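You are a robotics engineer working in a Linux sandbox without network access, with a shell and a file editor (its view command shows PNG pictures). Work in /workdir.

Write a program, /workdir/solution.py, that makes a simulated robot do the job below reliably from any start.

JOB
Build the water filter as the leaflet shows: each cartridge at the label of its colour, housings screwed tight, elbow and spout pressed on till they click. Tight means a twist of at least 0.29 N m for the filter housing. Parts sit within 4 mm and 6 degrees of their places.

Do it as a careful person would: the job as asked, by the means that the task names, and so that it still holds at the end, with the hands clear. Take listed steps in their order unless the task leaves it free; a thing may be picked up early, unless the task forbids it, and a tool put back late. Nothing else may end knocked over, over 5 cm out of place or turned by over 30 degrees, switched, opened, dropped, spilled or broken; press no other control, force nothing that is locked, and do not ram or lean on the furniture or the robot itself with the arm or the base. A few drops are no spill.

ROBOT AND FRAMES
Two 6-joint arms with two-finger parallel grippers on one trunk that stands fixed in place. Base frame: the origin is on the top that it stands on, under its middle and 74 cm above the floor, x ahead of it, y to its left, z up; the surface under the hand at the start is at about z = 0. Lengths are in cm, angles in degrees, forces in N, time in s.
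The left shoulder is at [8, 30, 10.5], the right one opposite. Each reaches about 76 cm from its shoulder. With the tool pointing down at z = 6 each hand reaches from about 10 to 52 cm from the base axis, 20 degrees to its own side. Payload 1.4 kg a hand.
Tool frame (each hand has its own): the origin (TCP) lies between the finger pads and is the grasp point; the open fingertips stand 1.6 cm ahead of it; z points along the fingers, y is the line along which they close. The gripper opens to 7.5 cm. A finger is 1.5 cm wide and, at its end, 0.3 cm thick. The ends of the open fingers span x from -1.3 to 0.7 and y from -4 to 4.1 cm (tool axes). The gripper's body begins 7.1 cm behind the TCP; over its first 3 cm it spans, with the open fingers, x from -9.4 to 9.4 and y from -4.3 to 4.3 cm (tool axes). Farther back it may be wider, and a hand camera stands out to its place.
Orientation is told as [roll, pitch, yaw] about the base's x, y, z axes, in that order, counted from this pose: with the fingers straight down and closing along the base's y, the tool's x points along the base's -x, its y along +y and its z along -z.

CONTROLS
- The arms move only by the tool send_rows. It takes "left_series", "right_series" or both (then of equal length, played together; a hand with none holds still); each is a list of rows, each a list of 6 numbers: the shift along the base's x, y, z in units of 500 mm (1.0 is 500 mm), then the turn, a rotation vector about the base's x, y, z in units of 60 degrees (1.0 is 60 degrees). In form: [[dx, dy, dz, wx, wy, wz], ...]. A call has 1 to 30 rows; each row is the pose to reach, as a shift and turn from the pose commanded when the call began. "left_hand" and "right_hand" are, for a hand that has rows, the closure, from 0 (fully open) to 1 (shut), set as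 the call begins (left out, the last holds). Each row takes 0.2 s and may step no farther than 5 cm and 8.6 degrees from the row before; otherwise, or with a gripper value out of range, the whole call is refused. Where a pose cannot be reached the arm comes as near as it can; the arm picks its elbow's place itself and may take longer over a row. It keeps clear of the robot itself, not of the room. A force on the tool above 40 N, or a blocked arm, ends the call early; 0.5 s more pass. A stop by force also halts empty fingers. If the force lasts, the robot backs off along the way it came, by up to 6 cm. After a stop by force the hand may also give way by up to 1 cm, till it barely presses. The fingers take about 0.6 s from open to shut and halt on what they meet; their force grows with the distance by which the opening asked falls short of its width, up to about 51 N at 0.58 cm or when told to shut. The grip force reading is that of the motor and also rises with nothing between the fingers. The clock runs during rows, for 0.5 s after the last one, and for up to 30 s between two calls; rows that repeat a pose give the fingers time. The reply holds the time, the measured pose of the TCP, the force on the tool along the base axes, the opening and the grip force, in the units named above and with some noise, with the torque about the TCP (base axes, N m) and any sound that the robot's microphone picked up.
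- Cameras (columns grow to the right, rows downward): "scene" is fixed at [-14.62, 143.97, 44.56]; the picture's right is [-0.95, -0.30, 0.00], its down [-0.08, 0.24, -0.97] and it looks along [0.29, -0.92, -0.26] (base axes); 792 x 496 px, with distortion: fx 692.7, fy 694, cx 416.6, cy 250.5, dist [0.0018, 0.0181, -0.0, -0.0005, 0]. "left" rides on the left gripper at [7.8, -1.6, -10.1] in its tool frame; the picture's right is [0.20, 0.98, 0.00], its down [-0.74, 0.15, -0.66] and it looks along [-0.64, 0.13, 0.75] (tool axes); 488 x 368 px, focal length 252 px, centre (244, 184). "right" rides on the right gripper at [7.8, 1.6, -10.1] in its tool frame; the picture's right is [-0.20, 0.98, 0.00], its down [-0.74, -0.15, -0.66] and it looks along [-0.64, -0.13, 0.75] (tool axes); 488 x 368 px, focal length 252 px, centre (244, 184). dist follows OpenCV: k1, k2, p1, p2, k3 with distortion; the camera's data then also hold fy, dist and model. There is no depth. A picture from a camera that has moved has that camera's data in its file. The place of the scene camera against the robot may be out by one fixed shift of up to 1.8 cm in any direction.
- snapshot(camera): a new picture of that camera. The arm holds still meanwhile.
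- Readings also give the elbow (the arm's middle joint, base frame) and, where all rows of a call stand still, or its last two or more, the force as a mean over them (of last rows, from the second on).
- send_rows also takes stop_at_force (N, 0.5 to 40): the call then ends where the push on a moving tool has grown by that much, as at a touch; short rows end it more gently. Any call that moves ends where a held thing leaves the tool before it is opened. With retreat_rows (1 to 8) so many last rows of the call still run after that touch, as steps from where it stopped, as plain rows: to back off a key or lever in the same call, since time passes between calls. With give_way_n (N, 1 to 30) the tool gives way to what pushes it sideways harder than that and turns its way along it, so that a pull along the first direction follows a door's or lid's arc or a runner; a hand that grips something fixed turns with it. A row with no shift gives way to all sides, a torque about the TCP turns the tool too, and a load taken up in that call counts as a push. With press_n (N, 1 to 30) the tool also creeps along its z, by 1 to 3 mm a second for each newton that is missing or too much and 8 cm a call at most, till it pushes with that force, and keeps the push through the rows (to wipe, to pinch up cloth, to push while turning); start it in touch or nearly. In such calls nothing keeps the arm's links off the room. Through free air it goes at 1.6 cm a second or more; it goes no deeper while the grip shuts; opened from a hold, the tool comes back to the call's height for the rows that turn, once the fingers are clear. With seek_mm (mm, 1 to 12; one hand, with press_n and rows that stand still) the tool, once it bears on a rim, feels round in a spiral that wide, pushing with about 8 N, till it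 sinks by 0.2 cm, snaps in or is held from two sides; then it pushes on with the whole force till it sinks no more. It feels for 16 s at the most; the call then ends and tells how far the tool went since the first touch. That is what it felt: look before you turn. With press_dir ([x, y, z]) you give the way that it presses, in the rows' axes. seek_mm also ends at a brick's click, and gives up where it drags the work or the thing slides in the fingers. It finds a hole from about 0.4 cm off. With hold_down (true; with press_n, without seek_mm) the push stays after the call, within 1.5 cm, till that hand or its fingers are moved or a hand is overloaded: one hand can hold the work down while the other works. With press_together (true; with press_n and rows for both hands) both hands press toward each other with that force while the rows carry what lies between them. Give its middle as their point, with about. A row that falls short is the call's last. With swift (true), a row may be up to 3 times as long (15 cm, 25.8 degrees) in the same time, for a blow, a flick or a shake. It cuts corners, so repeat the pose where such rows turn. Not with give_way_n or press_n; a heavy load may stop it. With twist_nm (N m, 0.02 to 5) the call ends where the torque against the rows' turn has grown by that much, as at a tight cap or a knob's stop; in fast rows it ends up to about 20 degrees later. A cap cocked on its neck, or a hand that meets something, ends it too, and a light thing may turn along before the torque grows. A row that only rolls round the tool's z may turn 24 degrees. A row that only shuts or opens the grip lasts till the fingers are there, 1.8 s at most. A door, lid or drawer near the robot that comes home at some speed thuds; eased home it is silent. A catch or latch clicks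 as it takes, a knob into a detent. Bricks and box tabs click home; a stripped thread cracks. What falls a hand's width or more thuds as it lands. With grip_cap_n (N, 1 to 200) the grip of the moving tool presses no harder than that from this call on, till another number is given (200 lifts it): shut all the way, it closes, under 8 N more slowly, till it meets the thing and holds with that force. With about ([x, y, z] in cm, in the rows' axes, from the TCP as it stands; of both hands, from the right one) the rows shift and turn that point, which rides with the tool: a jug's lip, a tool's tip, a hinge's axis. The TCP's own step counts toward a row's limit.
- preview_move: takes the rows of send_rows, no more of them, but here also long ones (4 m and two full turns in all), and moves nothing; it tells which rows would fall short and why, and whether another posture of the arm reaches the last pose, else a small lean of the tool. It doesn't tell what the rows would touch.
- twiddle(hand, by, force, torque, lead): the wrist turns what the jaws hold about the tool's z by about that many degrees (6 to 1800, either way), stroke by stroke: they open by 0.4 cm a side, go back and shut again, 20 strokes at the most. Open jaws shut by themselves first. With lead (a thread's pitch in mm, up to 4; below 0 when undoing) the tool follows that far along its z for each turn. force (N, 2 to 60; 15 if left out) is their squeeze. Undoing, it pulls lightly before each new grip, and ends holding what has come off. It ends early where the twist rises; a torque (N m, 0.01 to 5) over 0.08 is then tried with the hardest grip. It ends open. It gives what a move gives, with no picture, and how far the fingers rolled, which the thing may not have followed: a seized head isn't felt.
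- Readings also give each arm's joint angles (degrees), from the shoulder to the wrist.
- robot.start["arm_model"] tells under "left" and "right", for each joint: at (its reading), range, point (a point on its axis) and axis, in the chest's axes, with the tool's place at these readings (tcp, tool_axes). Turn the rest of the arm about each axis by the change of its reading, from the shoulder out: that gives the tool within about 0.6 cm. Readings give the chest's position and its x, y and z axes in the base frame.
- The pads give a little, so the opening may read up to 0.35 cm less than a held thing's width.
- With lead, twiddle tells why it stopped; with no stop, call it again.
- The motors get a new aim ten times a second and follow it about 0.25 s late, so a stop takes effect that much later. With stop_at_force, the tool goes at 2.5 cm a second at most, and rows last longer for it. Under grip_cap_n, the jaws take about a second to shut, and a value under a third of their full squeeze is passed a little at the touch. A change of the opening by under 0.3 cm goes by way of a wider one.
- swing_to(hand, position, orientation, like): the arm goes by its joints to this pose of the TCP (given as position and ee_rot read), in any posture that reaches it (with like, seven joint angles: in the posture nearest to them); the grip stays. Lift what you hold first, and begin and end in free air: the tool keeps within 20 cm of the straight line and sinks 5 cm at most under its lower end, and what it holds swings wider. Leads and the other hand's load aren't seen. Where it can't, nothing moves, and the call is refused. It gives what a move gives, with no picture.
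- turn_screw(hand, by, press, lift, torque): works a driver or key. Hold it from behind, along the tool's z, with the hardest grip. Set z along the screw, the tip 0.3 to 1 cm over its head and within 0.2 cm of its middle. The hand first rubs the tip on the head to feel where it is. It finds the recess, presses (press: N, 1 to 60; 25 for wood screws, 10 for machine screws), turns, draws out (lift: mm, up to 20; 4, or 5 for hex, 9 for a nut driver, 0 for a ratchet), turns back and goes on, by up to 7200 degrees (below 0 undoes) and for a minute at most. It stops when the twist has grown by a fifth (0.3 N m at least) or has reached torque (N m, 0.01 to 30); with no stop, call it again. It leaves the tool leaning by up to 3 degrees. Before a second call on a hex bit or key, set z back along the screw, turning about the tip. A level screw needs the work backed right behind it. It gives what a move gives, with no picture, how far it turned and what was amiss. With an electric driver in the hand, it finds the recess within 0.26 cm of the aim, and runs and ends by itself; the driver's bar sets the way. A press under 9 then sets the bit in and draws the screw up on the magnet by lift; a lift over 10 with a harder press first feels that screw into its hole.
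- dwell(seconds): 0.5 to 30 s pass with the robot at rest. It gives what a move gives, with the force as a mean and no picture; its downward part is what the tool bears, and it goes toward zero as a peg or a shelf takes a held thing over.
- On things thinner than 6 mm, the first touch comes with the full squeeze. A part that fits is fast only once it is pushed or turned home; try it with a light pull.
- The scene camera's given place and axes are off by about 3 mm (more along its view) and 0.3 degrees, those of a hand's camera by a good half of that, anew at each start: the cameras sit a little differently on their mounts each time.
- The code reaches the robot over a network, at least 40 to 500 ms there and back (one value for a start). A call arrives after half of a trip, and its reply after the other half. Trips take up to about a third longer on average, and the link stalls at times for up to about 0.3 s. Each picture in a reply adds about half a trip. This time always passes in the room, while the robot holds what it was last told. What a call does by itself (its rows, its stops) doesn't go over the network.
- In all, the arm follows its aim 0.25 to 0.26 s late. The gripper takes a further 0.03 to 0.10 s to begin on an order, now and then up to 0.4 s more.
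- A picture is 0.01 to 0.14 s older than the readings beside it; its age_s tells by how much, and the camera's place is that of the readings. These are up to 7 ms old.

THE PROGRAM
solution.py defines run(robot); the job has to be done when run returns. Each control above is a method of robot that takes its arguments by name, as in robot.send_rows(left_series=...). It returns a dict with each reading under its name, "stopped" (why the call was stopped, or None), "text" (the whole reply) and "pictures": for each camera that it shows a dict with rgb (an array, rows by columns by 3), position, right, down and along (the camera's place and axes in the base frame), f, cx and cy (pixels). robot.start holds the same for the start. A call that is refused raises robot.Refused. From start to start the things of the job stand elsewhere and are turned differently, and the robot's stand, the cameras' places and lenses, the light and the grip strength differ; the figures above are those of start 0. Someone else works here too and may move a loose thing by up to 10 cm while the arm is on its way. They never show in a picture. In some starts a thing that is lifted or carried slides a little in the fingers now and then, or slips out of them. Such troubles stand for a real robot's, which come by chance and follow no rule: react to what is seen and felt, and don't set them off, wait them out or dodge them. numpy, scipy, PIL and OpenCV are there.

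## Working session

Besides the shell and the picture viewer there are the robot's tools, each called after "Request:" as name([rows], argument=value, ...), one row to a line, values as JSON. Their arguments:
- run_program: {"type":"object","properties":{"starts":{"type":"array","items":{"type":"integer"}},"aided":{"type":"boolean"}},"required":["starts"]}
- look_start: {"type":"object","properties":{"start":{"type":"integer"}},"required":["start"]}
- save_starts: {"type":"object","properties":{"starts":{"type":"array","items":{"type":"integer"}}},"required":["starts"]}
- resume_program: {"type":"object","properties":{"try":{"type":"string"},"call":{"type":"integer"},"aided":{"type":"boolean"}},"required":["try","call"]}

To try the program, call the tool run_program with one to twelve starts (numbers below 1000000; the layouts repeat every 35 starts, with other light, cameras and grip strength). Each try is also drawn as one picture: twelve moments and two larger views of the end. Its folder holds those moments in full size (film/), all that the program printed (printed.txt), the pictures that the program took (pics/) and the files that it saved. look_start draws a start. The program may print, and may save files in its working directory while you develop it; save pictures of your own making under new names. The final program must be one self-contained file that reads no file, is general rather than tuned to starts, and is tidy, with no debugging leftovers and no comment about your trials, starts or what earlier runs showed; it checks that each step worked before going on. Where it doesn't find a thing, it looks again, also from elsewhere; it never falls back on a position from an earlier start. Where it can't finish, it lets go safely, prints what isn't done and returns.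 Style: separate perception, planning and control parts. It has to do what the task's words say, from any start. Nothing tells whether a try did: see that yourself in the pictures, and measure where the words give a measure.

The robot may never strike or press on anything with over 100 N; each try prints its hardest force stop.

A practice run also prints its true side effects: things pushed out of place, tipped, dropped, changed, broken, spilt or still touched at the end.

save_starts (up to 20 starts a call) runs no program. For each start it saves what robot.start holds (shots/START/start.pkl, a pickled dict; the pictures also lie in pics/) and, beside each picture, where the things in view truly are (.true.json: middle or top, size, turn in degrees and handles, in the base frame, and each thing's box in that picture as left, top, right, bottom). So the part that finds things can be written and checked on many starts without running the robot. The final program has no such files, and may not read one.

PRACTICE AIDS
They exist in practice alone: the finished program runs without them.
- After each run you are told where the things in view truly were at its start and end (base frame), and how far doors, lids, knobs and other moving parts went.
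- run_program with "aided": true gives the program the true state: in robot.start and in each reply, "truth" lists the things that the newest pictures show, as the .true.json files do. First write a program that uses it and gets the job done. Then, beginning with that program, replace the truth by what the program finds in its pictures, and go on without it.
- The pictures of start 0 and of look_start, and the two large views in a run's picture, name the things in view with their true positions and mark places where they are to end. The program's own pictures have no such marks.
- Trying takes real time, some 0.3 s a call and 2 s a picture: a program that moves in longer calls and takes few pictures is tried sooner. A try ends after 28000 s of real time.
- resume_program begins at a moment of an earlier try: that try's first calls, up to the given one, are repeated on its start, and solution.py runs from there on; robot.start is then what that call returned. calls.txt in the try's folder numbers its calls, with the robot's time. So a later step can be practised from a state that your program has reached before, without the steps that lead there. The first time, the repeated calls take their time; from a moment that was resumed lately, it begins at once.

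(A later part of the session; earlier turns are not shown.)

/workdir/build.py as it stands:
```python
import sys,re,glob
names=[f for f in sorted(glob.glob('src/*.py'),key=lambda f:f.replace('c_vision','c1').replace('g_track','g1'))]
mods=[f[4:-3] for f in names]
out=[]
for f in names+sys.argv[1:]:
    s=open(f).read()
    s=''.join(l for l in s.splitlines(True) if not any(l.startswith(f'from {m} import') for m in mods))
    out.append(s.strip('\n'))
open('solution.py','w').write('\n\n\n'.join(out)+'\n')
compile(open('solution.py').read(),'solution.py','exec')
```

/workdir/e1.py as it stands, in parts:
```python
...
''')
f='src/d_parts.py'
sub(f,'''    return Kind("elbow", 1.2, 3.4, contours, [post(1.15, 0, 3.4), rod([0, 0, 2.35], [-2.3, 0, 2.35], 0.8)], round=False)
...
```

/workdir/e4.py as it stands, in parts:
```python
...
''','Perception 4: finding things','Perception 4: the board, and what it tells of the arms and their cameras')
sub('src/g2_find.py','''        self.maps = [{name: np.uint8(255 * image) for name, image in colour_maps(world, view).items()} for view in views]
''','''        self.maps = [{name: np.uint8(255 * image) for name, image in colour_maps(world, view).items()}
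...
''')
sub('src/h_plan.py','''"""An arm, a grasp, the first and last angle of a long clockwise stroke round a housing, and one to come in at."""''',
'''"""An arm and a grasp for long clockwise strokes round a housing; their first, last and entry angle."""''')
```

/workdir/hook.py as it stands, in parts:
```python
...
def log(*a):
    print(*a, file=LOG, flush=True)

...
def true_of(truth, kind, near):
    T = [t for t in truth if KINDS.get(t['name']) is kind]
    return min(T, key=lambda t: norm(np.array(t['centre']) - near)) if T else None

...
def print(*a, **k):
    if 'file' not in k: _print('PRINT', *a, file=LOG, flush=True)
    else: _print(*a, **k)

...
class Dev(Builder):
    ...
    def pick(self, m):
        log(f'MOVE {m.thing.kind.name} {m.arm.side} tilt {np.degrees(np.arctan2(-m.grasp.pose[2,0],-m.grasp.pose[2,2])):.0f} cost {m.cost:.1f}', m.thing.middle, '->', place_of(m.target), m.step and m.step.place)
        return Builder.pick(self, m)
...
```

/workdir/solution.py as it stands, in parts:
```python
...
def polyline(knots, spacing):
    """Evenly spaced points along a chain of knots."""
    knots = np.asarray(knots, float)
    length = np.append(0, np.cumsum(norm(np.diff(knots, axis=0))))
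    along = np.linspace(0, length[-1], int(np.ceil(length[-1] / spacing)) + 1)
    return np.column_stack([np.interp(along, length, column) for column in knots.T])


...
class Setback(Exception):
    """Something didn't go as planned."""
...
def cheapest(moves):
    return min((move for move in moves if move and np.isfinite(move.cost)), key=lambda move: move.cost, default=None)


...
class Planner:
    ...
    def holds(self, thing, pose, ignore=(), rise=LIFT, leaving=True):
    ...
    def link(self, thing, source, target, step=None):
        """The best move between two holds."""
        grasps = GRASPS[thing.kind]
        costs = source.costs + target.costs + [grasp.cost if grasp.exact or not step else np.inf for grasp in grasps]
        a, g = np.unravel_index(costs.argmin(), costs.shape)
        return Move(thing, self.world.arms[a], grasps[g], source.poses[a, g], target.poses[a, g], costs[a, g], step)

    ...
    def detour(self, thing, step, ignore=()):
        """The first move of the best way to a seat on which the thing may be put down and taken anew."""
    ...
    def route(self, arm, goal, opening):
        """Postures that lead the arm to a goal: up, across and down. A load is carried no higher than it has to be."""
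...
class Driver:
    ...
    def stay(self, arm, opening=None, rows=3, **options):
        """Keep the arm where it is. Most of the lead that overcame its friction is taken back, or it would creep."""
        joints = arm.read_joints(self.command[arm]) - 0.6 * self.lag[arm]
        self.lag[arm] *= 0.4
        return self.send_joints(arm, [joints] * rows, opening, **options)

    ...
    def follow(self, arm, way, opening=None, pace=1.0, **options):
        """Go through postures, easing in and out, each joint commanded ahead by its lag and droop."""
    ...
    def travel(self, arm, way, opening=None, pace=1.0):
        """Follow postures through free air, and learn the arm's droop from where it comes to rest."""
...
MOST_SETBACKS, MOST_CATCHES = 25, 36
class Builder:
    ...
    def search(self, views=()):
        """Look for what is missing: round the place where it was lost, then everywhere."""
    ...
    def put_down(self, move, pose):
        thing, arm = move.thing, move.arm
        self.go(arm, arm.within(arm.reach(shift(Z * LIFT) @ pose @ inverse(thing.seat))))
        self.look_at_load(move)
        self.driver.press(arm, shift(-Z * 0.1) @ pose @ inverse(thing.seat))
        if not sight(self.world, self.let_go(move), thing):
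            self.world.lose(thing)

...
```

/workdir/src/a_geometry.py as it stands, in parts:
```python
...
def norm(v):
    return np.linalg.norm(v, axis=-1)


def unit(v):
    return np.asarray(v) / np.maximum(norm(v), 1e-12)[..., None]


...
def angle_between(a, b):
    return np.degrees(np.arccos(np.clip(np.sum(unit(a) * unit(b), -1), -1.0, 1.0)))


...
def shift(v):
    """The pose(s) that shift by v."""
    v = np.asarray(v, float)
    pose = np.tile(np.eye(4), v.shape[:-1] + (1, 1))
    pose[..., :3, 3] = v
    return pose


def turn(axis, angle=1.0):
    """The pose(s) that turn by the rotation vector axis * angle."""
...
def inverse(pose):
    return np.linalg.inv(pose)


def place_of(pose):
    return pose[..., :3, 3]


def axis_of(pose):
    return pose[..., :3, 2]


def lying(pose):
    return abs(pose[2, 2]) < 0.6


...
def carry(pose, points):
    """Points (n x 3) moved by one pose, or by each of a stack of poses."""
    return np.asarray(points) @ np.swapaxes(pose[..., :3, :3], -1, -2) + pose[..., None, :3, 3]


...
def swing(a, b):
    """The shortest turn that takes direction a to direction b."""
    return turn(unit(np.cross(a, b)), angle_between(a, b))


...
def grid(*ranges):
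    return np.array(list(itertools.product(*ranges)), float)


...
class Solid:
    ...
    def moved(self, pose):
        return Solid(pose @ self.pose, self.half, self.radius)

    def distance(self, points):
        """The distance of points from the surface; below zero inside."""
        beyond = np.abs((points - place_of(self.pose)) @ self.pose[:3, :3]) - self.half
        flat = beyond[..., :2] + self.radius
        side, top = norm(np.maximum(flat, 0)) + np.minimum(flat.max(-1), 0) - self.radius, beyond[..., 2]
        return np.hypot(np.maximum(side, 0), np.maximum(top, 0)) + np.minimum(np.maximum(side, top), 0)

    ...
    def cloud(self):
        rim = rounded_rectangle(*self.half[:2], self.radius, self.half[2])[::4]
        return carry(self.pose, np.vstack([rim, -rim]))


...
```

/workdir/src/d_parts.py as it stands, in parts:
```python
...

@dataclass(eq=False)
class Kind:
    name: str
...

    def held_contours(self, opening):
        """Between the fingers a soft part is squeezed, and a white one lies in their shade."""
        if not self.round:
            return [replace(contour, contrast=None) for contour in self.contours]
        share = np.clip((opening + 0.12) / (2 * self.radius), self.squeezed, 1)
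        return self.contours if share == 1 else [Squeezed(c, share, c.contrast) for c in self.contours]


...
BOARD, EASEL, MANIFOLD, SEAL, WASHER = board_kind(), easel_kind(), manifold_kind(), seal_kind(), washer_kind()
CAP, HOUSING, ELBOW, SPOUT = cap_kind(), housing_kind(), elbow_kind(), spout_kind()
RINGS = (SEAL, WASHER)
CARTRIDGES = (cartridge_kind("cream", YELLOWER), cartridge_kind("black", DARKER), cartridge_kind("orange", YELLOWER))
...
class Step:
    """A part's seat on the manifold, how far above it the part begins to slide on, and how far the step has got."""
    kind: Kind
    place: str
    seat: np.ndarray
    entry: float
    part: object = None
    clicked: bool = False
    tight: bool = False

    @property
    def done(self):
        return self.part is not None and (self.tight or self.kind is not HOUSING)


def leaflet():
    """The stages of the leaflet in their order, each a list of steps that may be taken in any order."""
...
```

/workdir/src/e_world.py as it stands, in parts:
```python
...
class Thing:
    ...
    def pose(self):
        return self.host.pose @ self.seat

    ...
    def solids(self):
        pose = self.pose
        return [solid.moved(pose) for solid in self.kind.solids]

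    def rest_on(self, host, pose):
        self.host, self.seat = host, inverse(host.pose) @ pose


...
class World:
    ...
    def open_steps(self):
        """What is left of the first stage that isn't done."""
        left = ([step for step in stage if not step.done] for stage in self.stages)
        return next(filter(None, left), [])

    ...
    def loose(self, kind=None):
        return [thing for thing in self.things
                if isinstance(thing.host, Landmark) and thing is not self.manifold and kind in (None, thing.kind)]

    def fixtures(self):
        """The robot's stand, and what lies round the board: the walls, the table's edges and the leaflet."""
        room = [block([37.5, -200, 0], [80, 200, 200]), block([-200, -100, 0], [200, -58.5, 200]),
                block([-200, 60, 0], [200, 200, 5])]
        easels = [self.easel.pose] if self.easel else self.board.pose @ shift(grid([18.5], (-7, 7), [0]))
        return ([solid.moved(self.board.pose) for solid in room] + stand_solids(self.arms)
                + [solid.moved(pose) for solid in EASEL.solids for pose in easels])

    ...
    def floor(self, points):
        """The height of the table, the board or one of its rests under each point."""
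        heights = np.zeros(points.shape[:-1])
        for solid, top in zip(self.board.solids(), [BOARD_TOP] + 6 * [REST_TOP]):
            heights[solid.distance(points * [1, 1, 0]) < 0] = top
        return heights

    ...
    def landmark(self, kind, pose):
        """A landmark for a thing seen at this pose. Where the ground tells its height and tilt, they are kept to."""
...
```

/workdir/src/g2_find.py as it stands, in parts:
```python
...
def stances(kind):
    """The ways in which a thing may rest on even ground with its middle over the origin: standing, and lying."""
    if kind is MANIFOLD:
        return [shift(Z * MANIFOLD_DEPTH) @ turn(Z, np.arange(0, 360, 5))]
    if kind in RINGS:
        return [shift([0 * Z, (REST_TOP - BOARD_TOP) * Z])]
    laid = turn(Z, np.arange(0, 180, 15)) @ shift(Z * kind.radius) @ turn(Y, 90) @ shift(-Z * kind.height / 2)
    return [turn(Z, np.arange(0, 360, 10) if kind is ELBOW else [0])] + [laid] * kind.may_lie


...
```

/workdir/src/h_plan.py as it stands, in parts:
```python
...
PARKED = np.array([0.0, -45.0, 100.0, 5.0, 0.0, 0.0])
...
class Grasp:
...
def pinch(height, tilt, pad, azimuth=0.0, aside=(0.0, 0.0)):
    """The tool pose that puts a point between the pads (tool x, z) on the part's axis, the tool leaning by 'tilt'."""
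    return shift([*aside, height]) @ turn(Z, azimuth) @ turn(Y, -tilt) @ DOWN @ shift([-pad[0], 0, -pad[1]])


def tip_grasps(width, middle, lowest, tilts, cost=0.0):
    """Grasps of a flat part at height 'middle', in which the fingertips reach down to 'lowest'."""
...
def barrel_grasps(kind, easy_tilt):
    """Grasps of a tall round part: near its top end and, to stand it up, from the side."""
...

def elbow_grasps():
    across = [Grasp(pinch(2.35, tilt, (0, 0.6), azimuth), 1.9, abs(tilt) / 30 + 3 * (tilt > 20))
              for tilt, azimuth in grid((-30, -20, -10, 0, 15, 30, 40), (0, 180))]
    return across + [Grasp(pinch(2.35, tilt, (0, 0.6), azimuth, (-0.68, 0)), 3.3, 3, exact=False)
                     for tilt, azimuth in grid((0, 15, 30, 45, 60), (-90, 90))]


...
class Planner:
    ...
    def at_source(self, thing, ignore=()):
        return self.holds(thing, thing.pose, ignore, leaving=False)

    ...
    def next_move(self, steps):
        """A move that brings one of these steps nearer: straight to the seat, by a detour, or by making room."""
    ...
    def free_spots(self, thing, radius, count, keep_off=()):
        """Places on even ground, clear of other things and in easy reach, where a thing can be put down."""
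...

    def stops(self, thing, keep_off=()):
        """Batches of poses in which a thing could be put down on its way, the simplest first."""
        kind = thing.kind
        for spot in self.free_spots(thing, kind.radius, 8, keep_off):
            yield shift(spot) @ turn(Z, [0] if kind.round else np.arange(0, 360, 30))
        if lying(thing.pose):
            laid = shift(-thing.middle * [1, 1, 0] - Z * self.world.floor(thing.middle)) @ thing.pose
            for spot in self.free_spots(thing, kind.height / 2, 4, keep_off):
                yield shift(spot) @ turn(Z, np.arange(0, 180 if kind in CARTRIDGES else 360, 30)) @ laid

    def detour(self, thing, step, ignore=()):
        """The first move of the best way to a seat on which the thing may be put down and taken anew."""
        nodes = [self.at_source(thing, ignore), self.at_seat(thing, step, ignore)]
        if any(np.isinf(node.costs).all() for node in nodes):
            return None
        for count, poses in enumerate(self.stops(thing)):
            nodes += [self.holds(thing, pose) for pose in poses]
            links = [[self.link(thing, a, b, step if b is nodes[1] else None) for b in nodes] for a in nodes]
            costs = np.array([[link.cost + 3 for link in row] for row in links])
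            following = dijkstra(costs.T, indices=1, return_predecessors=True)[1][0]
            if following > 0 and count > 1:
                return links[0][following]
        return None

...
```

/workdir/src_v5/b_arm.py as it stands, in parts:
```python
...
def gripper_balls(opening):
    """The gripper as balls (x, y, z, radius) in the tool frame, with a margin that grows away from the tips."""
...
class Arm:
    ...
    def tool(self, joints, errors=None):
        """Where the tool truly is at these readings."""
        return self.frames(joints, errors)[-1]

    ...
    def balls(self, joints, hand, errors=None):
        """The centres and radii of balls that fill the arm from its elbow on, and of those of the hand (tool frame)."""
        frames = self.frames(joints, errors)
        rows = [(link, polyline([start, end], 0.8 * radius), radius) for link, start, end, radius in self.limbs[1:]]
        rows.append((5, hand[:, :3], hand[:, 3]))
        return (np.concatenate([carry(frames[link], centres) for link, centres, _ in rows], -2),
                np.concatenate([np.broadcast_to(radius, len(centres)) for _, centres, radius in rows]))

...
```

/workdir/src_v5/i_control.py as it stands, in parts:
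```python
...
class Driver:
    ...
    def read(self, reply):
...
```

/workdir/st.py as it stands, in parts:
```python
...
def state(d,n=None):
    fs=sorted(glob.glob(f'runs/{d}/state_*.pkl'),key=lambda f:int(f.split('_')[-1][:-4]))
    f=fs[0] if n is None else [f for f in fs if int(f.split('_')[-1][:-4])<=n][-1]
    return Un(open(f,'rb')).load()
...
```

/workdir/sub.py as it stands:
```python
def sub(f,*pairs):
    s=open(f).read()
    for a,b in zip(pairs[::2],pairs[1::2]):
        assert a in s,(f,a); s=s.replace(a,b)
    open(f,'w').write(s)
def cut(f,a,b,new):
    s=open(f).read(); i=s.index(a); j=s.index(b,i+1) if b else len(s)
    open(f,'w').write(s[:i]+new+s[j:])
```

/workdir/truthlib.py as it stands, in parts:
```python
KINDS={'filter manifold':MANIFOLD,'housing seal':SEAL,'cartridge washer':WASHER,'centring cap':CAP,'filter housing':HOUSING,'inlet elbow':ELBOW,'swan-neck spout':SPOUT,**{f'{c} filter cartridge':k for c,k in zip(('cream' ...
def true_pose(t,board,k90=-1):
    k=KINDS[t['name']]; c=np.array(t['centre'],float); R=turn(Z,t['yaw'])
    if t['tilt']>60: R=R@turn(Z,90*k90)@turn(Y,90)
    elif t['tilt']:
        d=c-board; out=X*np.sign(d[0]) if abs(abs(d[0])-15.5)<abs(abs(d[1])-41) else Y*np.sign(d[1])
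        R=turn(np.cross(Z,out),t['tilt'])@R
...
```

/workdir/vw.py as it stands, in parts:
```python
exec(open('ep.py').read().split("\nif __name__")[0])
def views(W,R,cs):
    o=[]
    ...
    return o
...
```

```bash
cd /workdir && rm -rf src_v6 && cp -r src src_v6 && cat > e.py <<'E'
from sub import *
cut('src/h_plan.py','def elbow_grasps():','@dataclass\nclass Holds','''def cap_grasps():
    """From above and, to turn it over, from below."""
    return tip_grasps(4.6, 0.9, 0.25, range(-18, 46, 9)) + [
        Grasp(pinch(height, tilt, (0, 1.1)), 4.6, 4, exact=False)
        for height, tilt in ((0.7, -42), (0.7, 50), (0.6, 132), (0.6, 140), (0.6, -132), (0.6, -140))]


def elbow_grasps():
    """Across its side port and, to turn it or stand it up, along it."""
    across = [Grasp(pinch(2.35, tilt, (0, 0.6), azimuth), 1.9, abs(tilt) / 30 + 3 * (tilt > 20))
              for tilt, azimuth in grid((-30, -20, -10, 0, 15, 30, 40), (0, 180))]
    return across + [Grasp(pinch(2.35, tilt, (0, 0.6 + abs(tilt) / 100), azimuth, (-0.68, 0)), 3.3, 3, exact=False)
                     for tilt, azimuth in grid((-48, -40, 0, 15, 30, 45, 55), (-90, 90))]


def spout_grasps():
    """By its neck or high on its riser and, to turn it or stand it up, lower down."""
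    neck = [Grasp(pinch(10.2, tilt, (-0.2, 0.2), azimuth, (0, -0.2)), 0.8, abs(tilt) / 30, standoff=3.5, flat=True)
            for tilt, azimuth in grid(range(-40, 46, 10), (-90, 90))]
    riser = [Grasp(pinch(7.8, 58, (0, 0.7), azimuth), 0.8, 8, standoff=3.5) for azimuth in range(-150, -29, 20)]
    low = [Grasp(pinch(height, tilt, (0, 0.7), np.sign(tilt) * azimuth), 0.8, 4, exact=False)
           for height, tilt, azimuth in grid((5.0, 7.5), (58, 72, -50), range(-180, 1, 30))]
    laid = [Grasp(pinch(5.0, tilt, (0, 1.1), azimuth), 0.8, 5, exact=False)
            for tilt, azimuth in grid((-58, 58, 66), (0, 180))]
    return neck + riser + low + laid


RING_TILTS = (0, 10, 20, 30, 40)
GRASPS = {SEAL: tip_grasps(5.8, 0.25, -0.4, RING_TILTS) + tip_grasps(5.8, 0.25, 0.02, RING_TILTS, 8),
          WASHER: tip_grasps(2.8, 0.22, -0.4, RING_TILTS) + tip_grasps(2.8, 0.22, 0.02, RING_TILTS, 8),
          CAP: cap_grasps(), HOUSING: barrel_grasps(HOUSING, 25), ELBOW: elbow_grasps(), SPOUT: spout_grasps(),
          **{kind: barrel_grasps(kind, 15) for kind in CARTRIDGES}}


''')
cut('src/h_plan.py','    def stops(self','    def detour','''    def stops(self, thing, keep_off=()):
        """Batches of poses in which a thing could be put down on its way: standing and, if it has fallen, lying."""
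        kind = thing.kind
        for spot in self.free_spots(thing, kind.radius, 8, keep_off):
            yield shift(spot) @ turn(Z, [0] if kind.round else np.arange(0, 360, 30))
        if kind.round and kind not in RINGS and (lying(thing.pose) or thing.pose[2, 2] < 0):
            for spot in self.free_spots(thing, max(kind.height / 2, kind.radius), 4, keep_off):
                yield shift(spot) @ turn(Z, np.arange(0, 180 if kind in CARTRIDGES else 360, 30)) @ kind.on_its_side

''')
sub('src/d_parts.py','''    def held_contours(''','''    @property
    def on_its_side(self):
        """The pose in which it lies on even ground, with its middle over the origin."""
        return shift(Z * self.radius) @ turn(Y, 90) @ shift(-Z * self.height / 2)

    def held_contours(''')
sub('src/g2_find.py','turn(Z, np.arange(0, 180, 15)) @ shift(Z * kind.radius) @ turn(Y, 90) @ shift(-Z * kind.height / 2)','turn(Z, np.arange(0, 180, 15)) @ kind.on_its_side')
E
python e.py; python build.py truthlib.py hook.py; cat > tl.py <<'E'
exec(open('vw.py').read().split("\nif __name__")[0])
rng=np.random.default_rng(1)
k={'elbow':ELBOW,'spout':SPOUT,'cap':CAP}[sys.argv[1]]; ok=0;n=0
for d in sorted(glob.glob('runs/020_start*')):
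    L=open(d+'/log.txt').read(); c=int(re.findall(rf'ADVANCE {k.name} \d call (\d+)',L)[-1 if k is CAP else 0])
    B=state(d[5:],c); W=B.world; t=W.loose(k)[0]; st=W.open_steps()
    a,b=t.middle,place_of(W.manifold.pose@st[0].seat)
    while True:
        p=(a+(b-a)*rng.uniform()+rng.normal(0,4,3))*[1,1,0]; s=rng.choice([-1,1])
        up,h={ELBOW:([.1,s*.99,-.08],1.15),SPOUT:([s*.98,-.1,-.14],1.9),CAP:([0.001,0,-1],1.75)}[k]
        P=shift(p+Z*(h+W.floor(p)))@turn(Z,rng.uniform(0,360))@swing(unit(np.array(up)),Z)
        pts=np.vstack([s.moved(P).cloud() for s in k.solids])
        if min(s.distance(pts).min() for s in [s for o in W.things if o is not t for s in o.solids()]+W.fixtures())>0 and np.ptp(W.floor(pts))==0: break
    t.rest_on(W.landmark(k,P),P); t0=time.time(); src=B.planner.at_source(t)
    m=B.planner.next_move(st); n+=1; ok+=bool(m)
    print(d[9:],p.round(),np.isfinite(src.costs).sum(),m and (m.thing.kind.name,m.arm.side,round(m.cost,1),place_of(m.target),round(angle_between(-axis_of(m.source@m.grasp.pose),Z)),round(angle_between(-axis_of(m.target@m.grasp.pose),Z))),f'{time.time()-t0:.0f}s')
print(ok,n)
E
(python tl.py spout > /tmp/o1; python tl.py cap >> /tmp/o1) & python tl.py elbow; wait; cat /tmp/o1
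```

```text
start37 [40. 18. -0.] 0 None 0s
start45 [36. 15.  0.] 0 None 0s
start46 [44.  1. -0.] 0 None 0s
start53 [40. -6.  0.] 0 None 0s
start55 [45. 28.  0.] 0 None 0s
start58 [42. 26.  0.] 0 None 0s
start61 [29. -7.  0.] 0 None 0s
start62 [42. 30.  0.] 0 None 0s
start64 [42. 31.  0.] 0 None 0s
start66 [46. 13.  0.] 0 None 0s
start67 [35. 27.  0.] 0 None 0s
start69 [43. 35. -0.] 0 None 0s
0 12
start37 [39.  4. -0.] 0 None 0s
start45 [10.  3.  0.] 3 ('spout', 'right', np.float64(10.6), array([16., -4.,  0.]), 40, 58) 2s
start46 [ 40. -25.   0.] 0 None 0s
start53 [ 42. -25.   0.] 4 ('spout', 'right', np.float64(8.9), array([ 34. , -42. ,   0.7]), 40, 58) 1s
start55 [43. 14.  0.] 2 ('spout', 'right', np.float64(8.5), array([16., -2.,  0.]), 48, 50) 1s
start58 [35. -2.  0.] 0 None 0s
start61 [ 45. -49.   0.] 0 None 0s
start62 [40. -1.  0.] 7 ('spout', 'right', np.float64(8.3), array([ 30. , -12. ,   0.7]), 48, 50) 1s
start64 [42.  2.  0.] 0 None 0s
start66 [42. -6.  0.] 2 ('spout', 'right', np.float64(8.1), array([ 34. , -18. ,   0.7]), 40, 58) 1s
start67 [16. 42.  0.] 1 None 6s
start69 [33. -5.  0.] 0 None 0s
5 12
start37 [31. -6.  0.] 1 ('housing', 'right', np.float64(1.0), array([ 46., -30.,   0.]), 12, 12) 4s
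start45 [ 15. -11.  -0.] 4 ('cap', 'left', np.float64(11.0), array([24.78, -5.55,  3.  ]), 48, 44) 1s
start46 [ 25. -18.   0.] 6 ('cap', 'right', np.float64(9.1), array([36.45, 23.22,  3.  ]), 40, 52) 2s
start53 [ 24. -32.   0.] 4 ('cap', 'right', np.float64(6.4), array([31.55, 13.22,  3.  ]), 40, 50) 1s
start55 [40. -2.  0.] 4 ('cap', 'right', np.float64(8.3), array([16.78, -2.45,  2.3 ]), 48, 42) 2s
start58 [23. 11.  0.] 6 None 9s
start61 [ 16. -40.   0.] 1 ('cap', 'right', np.float64(6.6), array([23.55,  5.22,  3.  ]), 40, 50) 1s
start62 [ 24. -22.   0.] 2 None 9s
start64 [25.  2.  0.] 5 ('cap', 'right', np.float64(7.0), array([16. ,  5.1,  2.3]), 40, 50) 1s
start66 [ 24. -11.   0.] 6 ('cap', 'right', np.float64(5.7), array([16. ,  7.1,  2.3]), 40, 50) 2s
start67 [36. -0.  0.] 1 ('housing', 'right', np.float64(1.0), array([ 36., -30.,   0.]), 12, 12) 5s
start69 [43.  0.  0.] 0 ('spout', 'left', np.float64(1.8), array([32. , 44. ,  0.7]), 30, 30) 4s
10 12
```

```bash
cd /workdir && cat > a1.py <<'E'
exec(open('vw.py').read().split("\nif __name__")[0])
B=state('020_start53',300); W=B.world; arm=W.arms[0]
def low(T,op):
    hand=gripper_balls(op); c,r=arm.balls(PARKED[None],hand); loc=carry(inverse(arm.tool(PARKED)),c[0]); near=(loc[:,2]>-16)&(norm(loc)<22)
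    z=carry(T,loc)[:,2]-r; tip=loc[:,2]>-3
    return z[near&tip].min().round(2),z[near&~tip].min().round(2)
for k,up,h in ((ELBOW,[.1,.99,-.08],1.15),(SPOUT,[.98,-.1,-.14],1.9),(SPOUT,[-.98,-.1,-.14],1.9)):
    P=shift(Z*h)@swing(unit(np.array(up)),Z)
    for g in GRASPS[k]:
        T=P@g.pose
        if abs(T[2,1])<.55 and T[2,2]<-.5: print(k.name,place_of(g.pose),round(angle_between(-axis_of(T),Z)),T[2,1].round(2),low(T,g.opening),round(angle_between(-axis_of(g.pose),Z)),low(g.pose,g.opening))
E
python a1.py; sed -n 1,35p src/b_arm.py; grep -n "def balls" -A22 src/b_arm.py
```

```text
elbow [-0.68  0.8   3.07] 47 -0.1 (np.float64(-0.14), np.float64(0.86)) 48 (np.float64(1.52), np.float64(0.16))
elbow [-0.68  0.64  3.12] 55 -0.1 (np.float64(-0.2), np.float64(-1.27)) 40 (np.float64(1.49), np.float64(1.77))
elbow [-0.68  0.74  3.09] 50 0.1 (np.float64(-0.21), np.float64(-1.96)) 45 (np.float64(1.56), np.float64(2.56))
elbow [-0.68  0.94  3.01] 40 0.1 (np.float64(-0.1), np.float64(0.19)) 55 (np.float64(1.6), np.float64(0.01))
spout [0.59 0.   5.37] 40 0.1 (np.float64(-0.02), np.float64(0.04)) 58 (np.float64(4.01), np.float64(1.63))
spout [0.67 0.   5.22] 27 0.1 (np.float64(0.01), np.float64(2.15)) 72 (np.float64(4.1), np.float64(-1.9))
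spout [0.54 0.   5.45] 48 -0.1 (np.float64(0.03), np.float64(0.52)) 50 (np.float64(3.92), np.float64(2.15))
spout [0.59 0.   7.87] 40 0.1 (np.float64(-0.37), np.float64(-0.31)) 58 (np.float64(6.51), np.float64(4.13))
spout [0.67 0.   7.72] 27 0.1 (np.float64(-0.35), np.float64(1.8)) 72 (np.float64(6.6), np.float64(0.6))
spout [0.54 0.   7.95] 48 -0.1 (np.float64(-0.32), np.float64(0.17)) 50 (np.float64(6.42), np.float64(4.65))
spout [0.93 0.   5.58] 40 -0.1 (np.float64(0.32), np.float64(2.81)) 58 (np.float64(3.74), np.float64(0.76))
spout [ 0.93 -0.    5.58] 40 0.1 (np.float64(0.28), np.float64(0.34)) 58 (np.float64(4.22), np.float64(1.84))
spout [ 1.   -0.    5.45] 33 0.1 (np.float64(0.33), np.float64(1.96)) 66 (np.float64(4.22), np.float64(-0.24))
spout [-0.59  0.    5.37] 40 -0.1 (np.float64(-0.02), np.float64(0.04)) 58 (np.float64(4.01), np.float64(1.63))
spout [-0.67  0.    5.22] 27 -0.1 (np.float64(0.01), np.float64(2.15)) 72 (np.float64(4.1), np.float64(-1.9))
spout [-0.54  0.    5.45] 48 0.1 (np.float64(0.03), np.float64(0.18)) 50 (np.float64(3.92), np.float64(2.15))
spout [-0.59  0.    7.87] 40 -0.1 (np.float64(-0.37), np.float64(-0.31)) 58 (np.float64(6.51), np.float64(4.13))
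spout [-0.67  0.    7.72] 27 -0.1 (np.float64(-0.35), np.float64(1.8)) 72 (np.float64(6.6), np.float64(0.6))
spout [-0.54  0.    7.95] 48 0.1 (np.float64(-0.32), np.float64(-0.17)) 50 (np.float64(6.42), np.float64(4.65))
spout [-0.93  0.    5.58] 40 0.1 (np.float64(0.32), np.float64(2.47)) 58 (np.float64(3.74), np.float64(0.76))
spout [-0.93  0.    5.58] 40 -0.1 (np.float64(0.28), np.float64(0.34)) 58 (np.float64(4.22), np.float64(1.84))
spout [-1.    0.    5.45] 33 -0.1 (np.float64(0.33), np.float64(1.96)) 66 (np.float64(4.22), np.float64(-0.24))
from a_geometry import *
# ======================================================================================
# The robot's body
# ======================================================================================

SIDES = {"left": 1.0, "right": -1.0}
DOWN = np.diag([-1.0, 1.0, -1.0, 1.0])  # the tool with its fingers straight down
FULL_OPENING = 7.5

# Sections of a finger in the tool frame: z, least x, greatest x, thickness.
FINGER = ((1.6, -0.6, 0.7, 0.2), (-1.4, -2.6, 0.75, 0.65), (-5.2, -5.3, 0.8, 2.3), (-7.0, -9.4, 0.8, 2.3))
# A finger's outline as its camera sees it, with y counted from its pad: down the inner edge and up the outer one.
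FINGER_OUTLINE = np.array([[-4.43, 0, -4.5], [-3.54, 0, -2.5], [-1.59, 0, 0.3], [-0.5, 0, 1.48], [0.56, 0, 1.48],
                           [0.56, 0.24, 1.48], [0.75, 0.31, 0.3], [0.75, 0.5, -0.8], [0.75, 0.68, -1.6],
                           [0.75, 2.11, -5.0]])


def camera_mount(side):
    """The pose of a hand's camera in its tool frame."""
    s = SIDES[side]
    right, along = np.array([0.2032 * s, 0.9791, 0.0]), np.array([-0.6425, 0.1333 * s, 0.7546])
    return frame(right, np.cross(along, right), along, [7.77, -1.6 * s, -10.13])


def gripper_pieces(side, opening, ways=(-1, 1)):
    """The gripper, with its fingers on these sides of y, as convex clouds of points in the tool frame."""
    half, s = opening / 2, SIDES[side]
    pieces = [grid((-9.0, 0.2), (-4.3, 4.3), (-7.0, -9.0)),
              grid((-1.0, 0.7), (s * (half - 3.6), s * half), (-6.4, -7.1))]
    for way in ways:
        sections = [grid((low, high), (way * half, way * (half + thick)), [z]) for z, low, high, thick in FINGER]
        pieces += [np.vstack(pair) for pair in itertools.pairwise(sections)]
    return pieces


150:    def balls(self, joints, hand, errors=None):
151-        """The centres and radii of balls that fill the arm from its elbow on, and of those of the hand (tool frame)."""
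152-        frames = self.frames(joints, errors)
153-        rows = [(link, polyline([start, end], 0.8 * radius), radius) for link, start, end, radius in self.limbs[1:]]
154-        rows.append((5, hand[:, :3], hand[:, 3]))
155-        return (np.concatenate([carry(frames[link], centres) for link, centres, _ in rows], -2),
156-                np.concatenate([np.broadcast_to(radius, len(centres)) for _, centres, radius in rows]))
157-
158-    def camera_gap(self, joints):
159-        """How far the hand's camera keeps from the upper arm, as the motors tell it."""
160-        frames = self.chain(joints)
161-        return post(5.8, -self.LINKS[1, 2], 0).distance(place_of(inverse(frames[1]) @ frames[5] @ shift(self.camera)))
162-
163-    def solids(self, joints):
164-        """The arm without its gripper."""
165-        frames = self.frames(joints)
166-        solids = []
167-        for link, start, end, radius in self.limbs:
168-            extra = 0.7 * radius * unit(np.subtract(end, start))
169-            solids.append(rod(start - extra, end + extra, radius).moved(frames[link]))
170-        return solids
171-
172-    def gripper(self, before_load=False):
```

```bash
cd /workdir && cat > e.py <<'E'
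from sub import *
cut('src/h_plan.py','def cap_grasps():','RING_TILTS =','''def cap_grasps():
    """From above and, to turn it over by way of its side, from below."""
    laid = [Grasp(pinch(0.65, tilt, (0, 1.1)), 4.6, 4, exact=False) for tilt in (-140, -132, -42, 50, 132, 140)]
    return tip_grasps(4.6, 0.9, 0.25, range(-18, 46, 9)) + laid


def elbow_grasps():
    """Across its side port and, to turn it or stand it up, along it."""
    across = [Grasp(pinch(2.35, tilt, (0, 0.6), azimuth), 1.9, abs(tilt) / 30 + 3 * (tilt > 20))
              for tilt, azimuth in grid((-30, -20, -10, 0, 15, 30, 40), (0, 180))]
    along = [Grasp(pinch(2.35, tilt, (0, 0.6), azimuth, (-0.68, 0)), 3.3, 3, exact=False)
             for tilt, azimuth in grid((0, 15, 30, 45, 60), (-90, 90))]
    laid = [Grasp(pinch(2.35, tilt, (-0.3 * np.sign(tilt), 1.15), azimuth, (-0.68, 0)), 3.3, 5, exact=False)
            for tilt, azimuth in grid((-46, 53, *LAID_TILTS), (-90, 90))]
    return across + along + laid


def spout_grasps():
    """By its neck or high on its riser and, to turn it or stand it up, lower down."""
    neck = [Grasp(pinch(10.2, tilt, (-0.2, 0.2), azimuth, (0, -0.2)), 0.8, abs(tilt) / 30, standoff=3.5, flat=True)
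            for tilt, azimuth in grid(range(-40, 46, 10), (-90, 90))]
    riser = [Grasp(pinch(7.8, 58, (0, 0.7), azimuth), 0.8, 8, standoff=3.5) for azimuth in range(-150, -29, 20)]
    low = [Grasp(pinch(height, tilt, (0, 0.7), np.sign(tilt) * azimuth), 0.8, 4, exact=False)
           for height, tilt, azimuth in grid((5.0, 7.5), (58, 72, -50), range(-180, 1, 30))]
    laid = [Grasp(pinch(5.0, tilt, (0, 1.1), azimuth), 0.8, 5, exact=False)
            for tilt, azimuth in grid((-56, 60, *LAID_TILTS), (0, 180))]
    return neck + riser + low + laid


LAID_TILTS = (-115, -95, -75, 75, 95, 115)
''')
cut('src/h_plan.py','    def stops(self','    def detour','''    def stops(self, thing, keep_off=()):
        """Batches of poses in which a thing could be put down on its way: standing and, if it has fallen, lying."""
        kind = thing.kind
        for spot in self.free_spots(thing, kind.radius, 8, keep_off):
            yield shift(spot) @ turn(Z, [0] if kind.round else np.arange(0, 360, 30))
        if lying(thing.pose) or kind is CAP and thing.pose[2, 2] < 0:
            ground = thing.middle * [1, 1, 0] + Z * self.world.floor(thing.middle)
            laid = kind.on_its_side if kind.round else shift(-ground) @ thing.pose
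            for spot in self.free_spots(thing, max(kind.height / 2, kind.radius), 4, keep_off):
                yield shift(spot) @ turn(Z, np.arange(0, 180 if kind in CARTRIDGES else 360, 30)) @ laid

''')
E
python e.py; python build.py truthlib.py hook.py; python a1.py | grep elbow; (python tl.py spout > /tmp/o1) & python tl.py elbow; wait; cat /tmp/o1
```

```text
elbow [-0.68  0.42  2.77] 50 0.1 (np.float64(-0.5), np.float64(-2.25)) 45 (np.float64(1.24), np.float64(2.24))
elbow [-0.68  0.52  2.65] 35 0.1 (np.float64(-0.53), np.float64(0.7)) 60 (np.float64(1.32), np.float64(-1.58))
elbow [-0.68  1.04  2.93] 49 -0.1 (np.float64(0.13), np.float64(0.62)) 46 (np.float64(1.36), np.float64(0.41))
elbow [-0.68  1.1   2.8 ] 42 0.1 (np.float64(0.09), np.float64(-0.03)) 53 (np.float64(1.36), np.float64(0.29))
elbow [-0.68  0.92  1.59] 21 -0.1 (np.float64(-0.08), np.float64(2.5)) 115 (np.float64(-2.5), np.float64(-12.29))
elbow [-0.68  1.12  1.95] 6 -0.1 (np.float64(0.19), np.float64(3.98)) 95 (np.float64(-1.63), np.float64(-8.78))
elbow [-0.68  1.19  2.36] 20 -0.1 (np.float64(0.15), np.float64(3.87)) 75 (np.float64(-0.39), np.float64(-5.5))
elbow [-0.68  1.19  2.36] 20 0.1 (np.float64(0.13), np.float64(2.76)) 75 (np.float64(1.3), np.float64(-5.45))
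elbow [-0.68  1.12  1.95] 6 0.1 (np.float64(0.19), np.float64(4.0)) 95 (np.float64(0.77), np.float64(-9.99))
elbow [-0.68  0.92  1.59] 21 0.1 (np.float64(-0.06), np.float64(3.65)) 115 (np.float64(-0.32), np.float64(-13.33))
start37 [40. 18. -0.] 4 ('elbow', 'left', np.float64(7.4), array([15.76, -0.32,  1.15]), 6, 6) 4s
start45 [36. 15.  0.] 1 ('elbow', 'left', np.float64(10.6), array([25.35, -4.98,  1.85]), 6, 6) 5s
start46 [44.  1. -0.] 0 None 0s
start53 [40. -6.  0.] 0 None 0s
start55 [45. 28.  0.] 1 ('elbow', 'left', np.float64(9.7), array([17.3 , -0.92,  1.15]), 6, 6) 5s
start58 [42. 26.  0.] 0 None 0s
start61 [29. -7.  0.] 5 ('elbow', 'left', np.float64(8.9), array([24. ,  6. ,  0.7]), 49, 46) 2s
start62 [42. 30.  0.] 1 ('elbow', 'left', np.float64(8.6), array([15.48,  3.61,  1.15]), 6, 6) 4s
start64 [42. 31.  0.] 0 None 0s
start66 [46. 13.  0.] 0 None 0s
start67 [35. 27.  0.] 0 None 0s
start69 [43. 35. -0.] 1 ('elbow', 'left', np.float64(6.8), array([16.85,  0.53,  1.15]), 6, 6) 4s
6 12
start37 [39.  4. -0.] 0 None 0s
start45 [10.  3.  0.] 7 ('spout', 'right', np.float64(9.3), array([16., -4.,  0.]), 42, 56) 1s
start46 [ 40. -25.   0.] 2 ('spout', 'right', np.float64(7.8), array([ 36.23, -29.72,   2.6 ]), 7, 7) 4s
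start53 [ 42. -25.   0.] 7 ('spout', 'right', np.float64(7.9), array([ 34. , -42. ,   0.7]), 38, 60) 1s
start55 [43. 14.  0.] 9 ('spout', 'right', np.float64(8.5), array([16., -2.,  0.]), 48, 50) 1s
start58 [35. -2.  0.] 3 ('spout', 'right', np.float64(9.0), array([ 34.  , -10.04,   2.6 ]), 7, 7) 4s
start61 [ 45. -49.   0.] 4 ('spout', 'right', np.float64(7.1), array([29.55,  3.91,  2.6 ]), 18, 18) 4s
start62 [40. -1.  0.] 10 ('spout', 'right', np.float64(8.3), array([ 30. , -12. ,   0.7]), 48, 50) 2s
start64 [42.  2.  0.] 0 None 0s
start66 [42. -6.  0.] 6 ('spout', 'right', np.float64(7.2), array([ 34. , -18. ,   0.7]), 42, 56) 1s
start67 [16. 42.  0.] 3 ('spout', 'left', np.float64(6.5), array([33.7 , 42.92,  2.6 ]), 27, 27) 3s
start69 [33. -5.  0.] 5 ('spout', 'right', np.float64(6.9), array([ 28.18, -20.99,   2.6 ]), 18, 18) 4s
10 12
```

```bash
cd /workdir && cat > inject2.py <<'E'
WALL = 30; MOST_SETBACKS = 9
RNG = np.random.default_rng(os.getpid())
DROPS = [ELBOW, SPOUT]
_Dev = Dev
class Dev(_Dev):
    stuck = (None, 0)
    def begin(self):
        _Dev.begin(self); W, P = self.world, self.planner; used = []
        for s in W.steps[:-2]:
            s.part = next(t for t in W.loose(s.kind) if t not in used); used.append(s.part); s.tight = True
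        try:
            cap = max(W.loose(CAP), key=lambda c: np.isfinite(P.at_source(c).costs).sum())
            for base in (CAP.on_its_side, shift(Z * 1.75) @ turn(Y, 180)):
                src = P.at_source(cap)
                self.move = cheapest(P.link(cap, src, P.holds(cap, shift(s) @ turn(Z, a) @ base)) for s in P.free_spots(cap, 2.3, 3) for a in range(0, 360, 30 if lying(base) else 360))
                if not self.move: print('no flip'); break
                self.pick(self.move); self.put_down(self.move, self.move.target)
                print('CAP now', cap in W.things, axis_of(cap.pose), true_of(TAP.truth, CAP, cap.middle))
                if cap not in W.things:
                    old = list(W.things); self.search(); cap = next(t for t in W.loose(CAP) if t not in old)
                if cap.pose[2, 2] < -.6: break
            for _ in range(4):
                self.move = P.detour(cap, W.steps[9]) if cap.pose[2, 2] < .6 else None
                if not self.move or self.move.step: print('flip ends', self.move and self.move.cost, axis_of(cap.pose)); self.move = None; break
                self.pick(self.move); self.put_down(self.move, self.move.target)
                print('CAP back', cap in W.things, axis_of(cap.pose), true_of(TAP.truth, CAP, cap.middle))
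                if cap not in W.things:
                    old = list(W.things); self.search(); cap = next(t for t in W.loose(CAP) if t not in old)
        except (Setback, StopIteration) as e: print('flip setback', e)
        for s in W.steps[:-2]: s.part = W.manifold; s.tight = True
    def go(self, arm, joints, opening=None):
        m = self.move
        if m and m.step and m.thing.host is arm and m.thing.kind in DROPS and norm(place_of(arm.tool(joints) - arm.pose)) > 6:
            DROPS.remove(m.thing.kind)
            way = polyline(self.planner.route(arm, joints, arm.opening), 1.0); k = int(len(way) * RNG.uniform(.3, .7))
            self.driver.travel(arm, way[:k]); self.driver.follow(arm, way[k:k + 14], m.grasp.opening); self.driver.stay(arm, 0.0, rows=8, grip_cap_n=200)
            raise Setback(f'INJECTED drop {m.thing.kind.name}')
        _Dev.go(self, arm, joints, opening)
    def advance(self, steps):
        key = sum(s.part is not None for s in self.world.steps)
        self.stuck = (key, self.stuck[1] + 1 if key == self.stuck[0] else 0)
        try: _Dev.advance(self, steps)
        except Setback as e:
            if 'no way' in str(e) and steps[0].kind is ELBOW or self.stuck[1] > 8 or 'no way' in str(e) and self.stuck[1] > 3:
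                steps[0].part = self.world.manifold; print('SKIPPED', steps[0].kind.name)
            raise
E
python build.py truthlib.py hook.py inject2.py && python -c "import ast;ast.parse(open('solution.py').read())"
```

```text
(no output)
```

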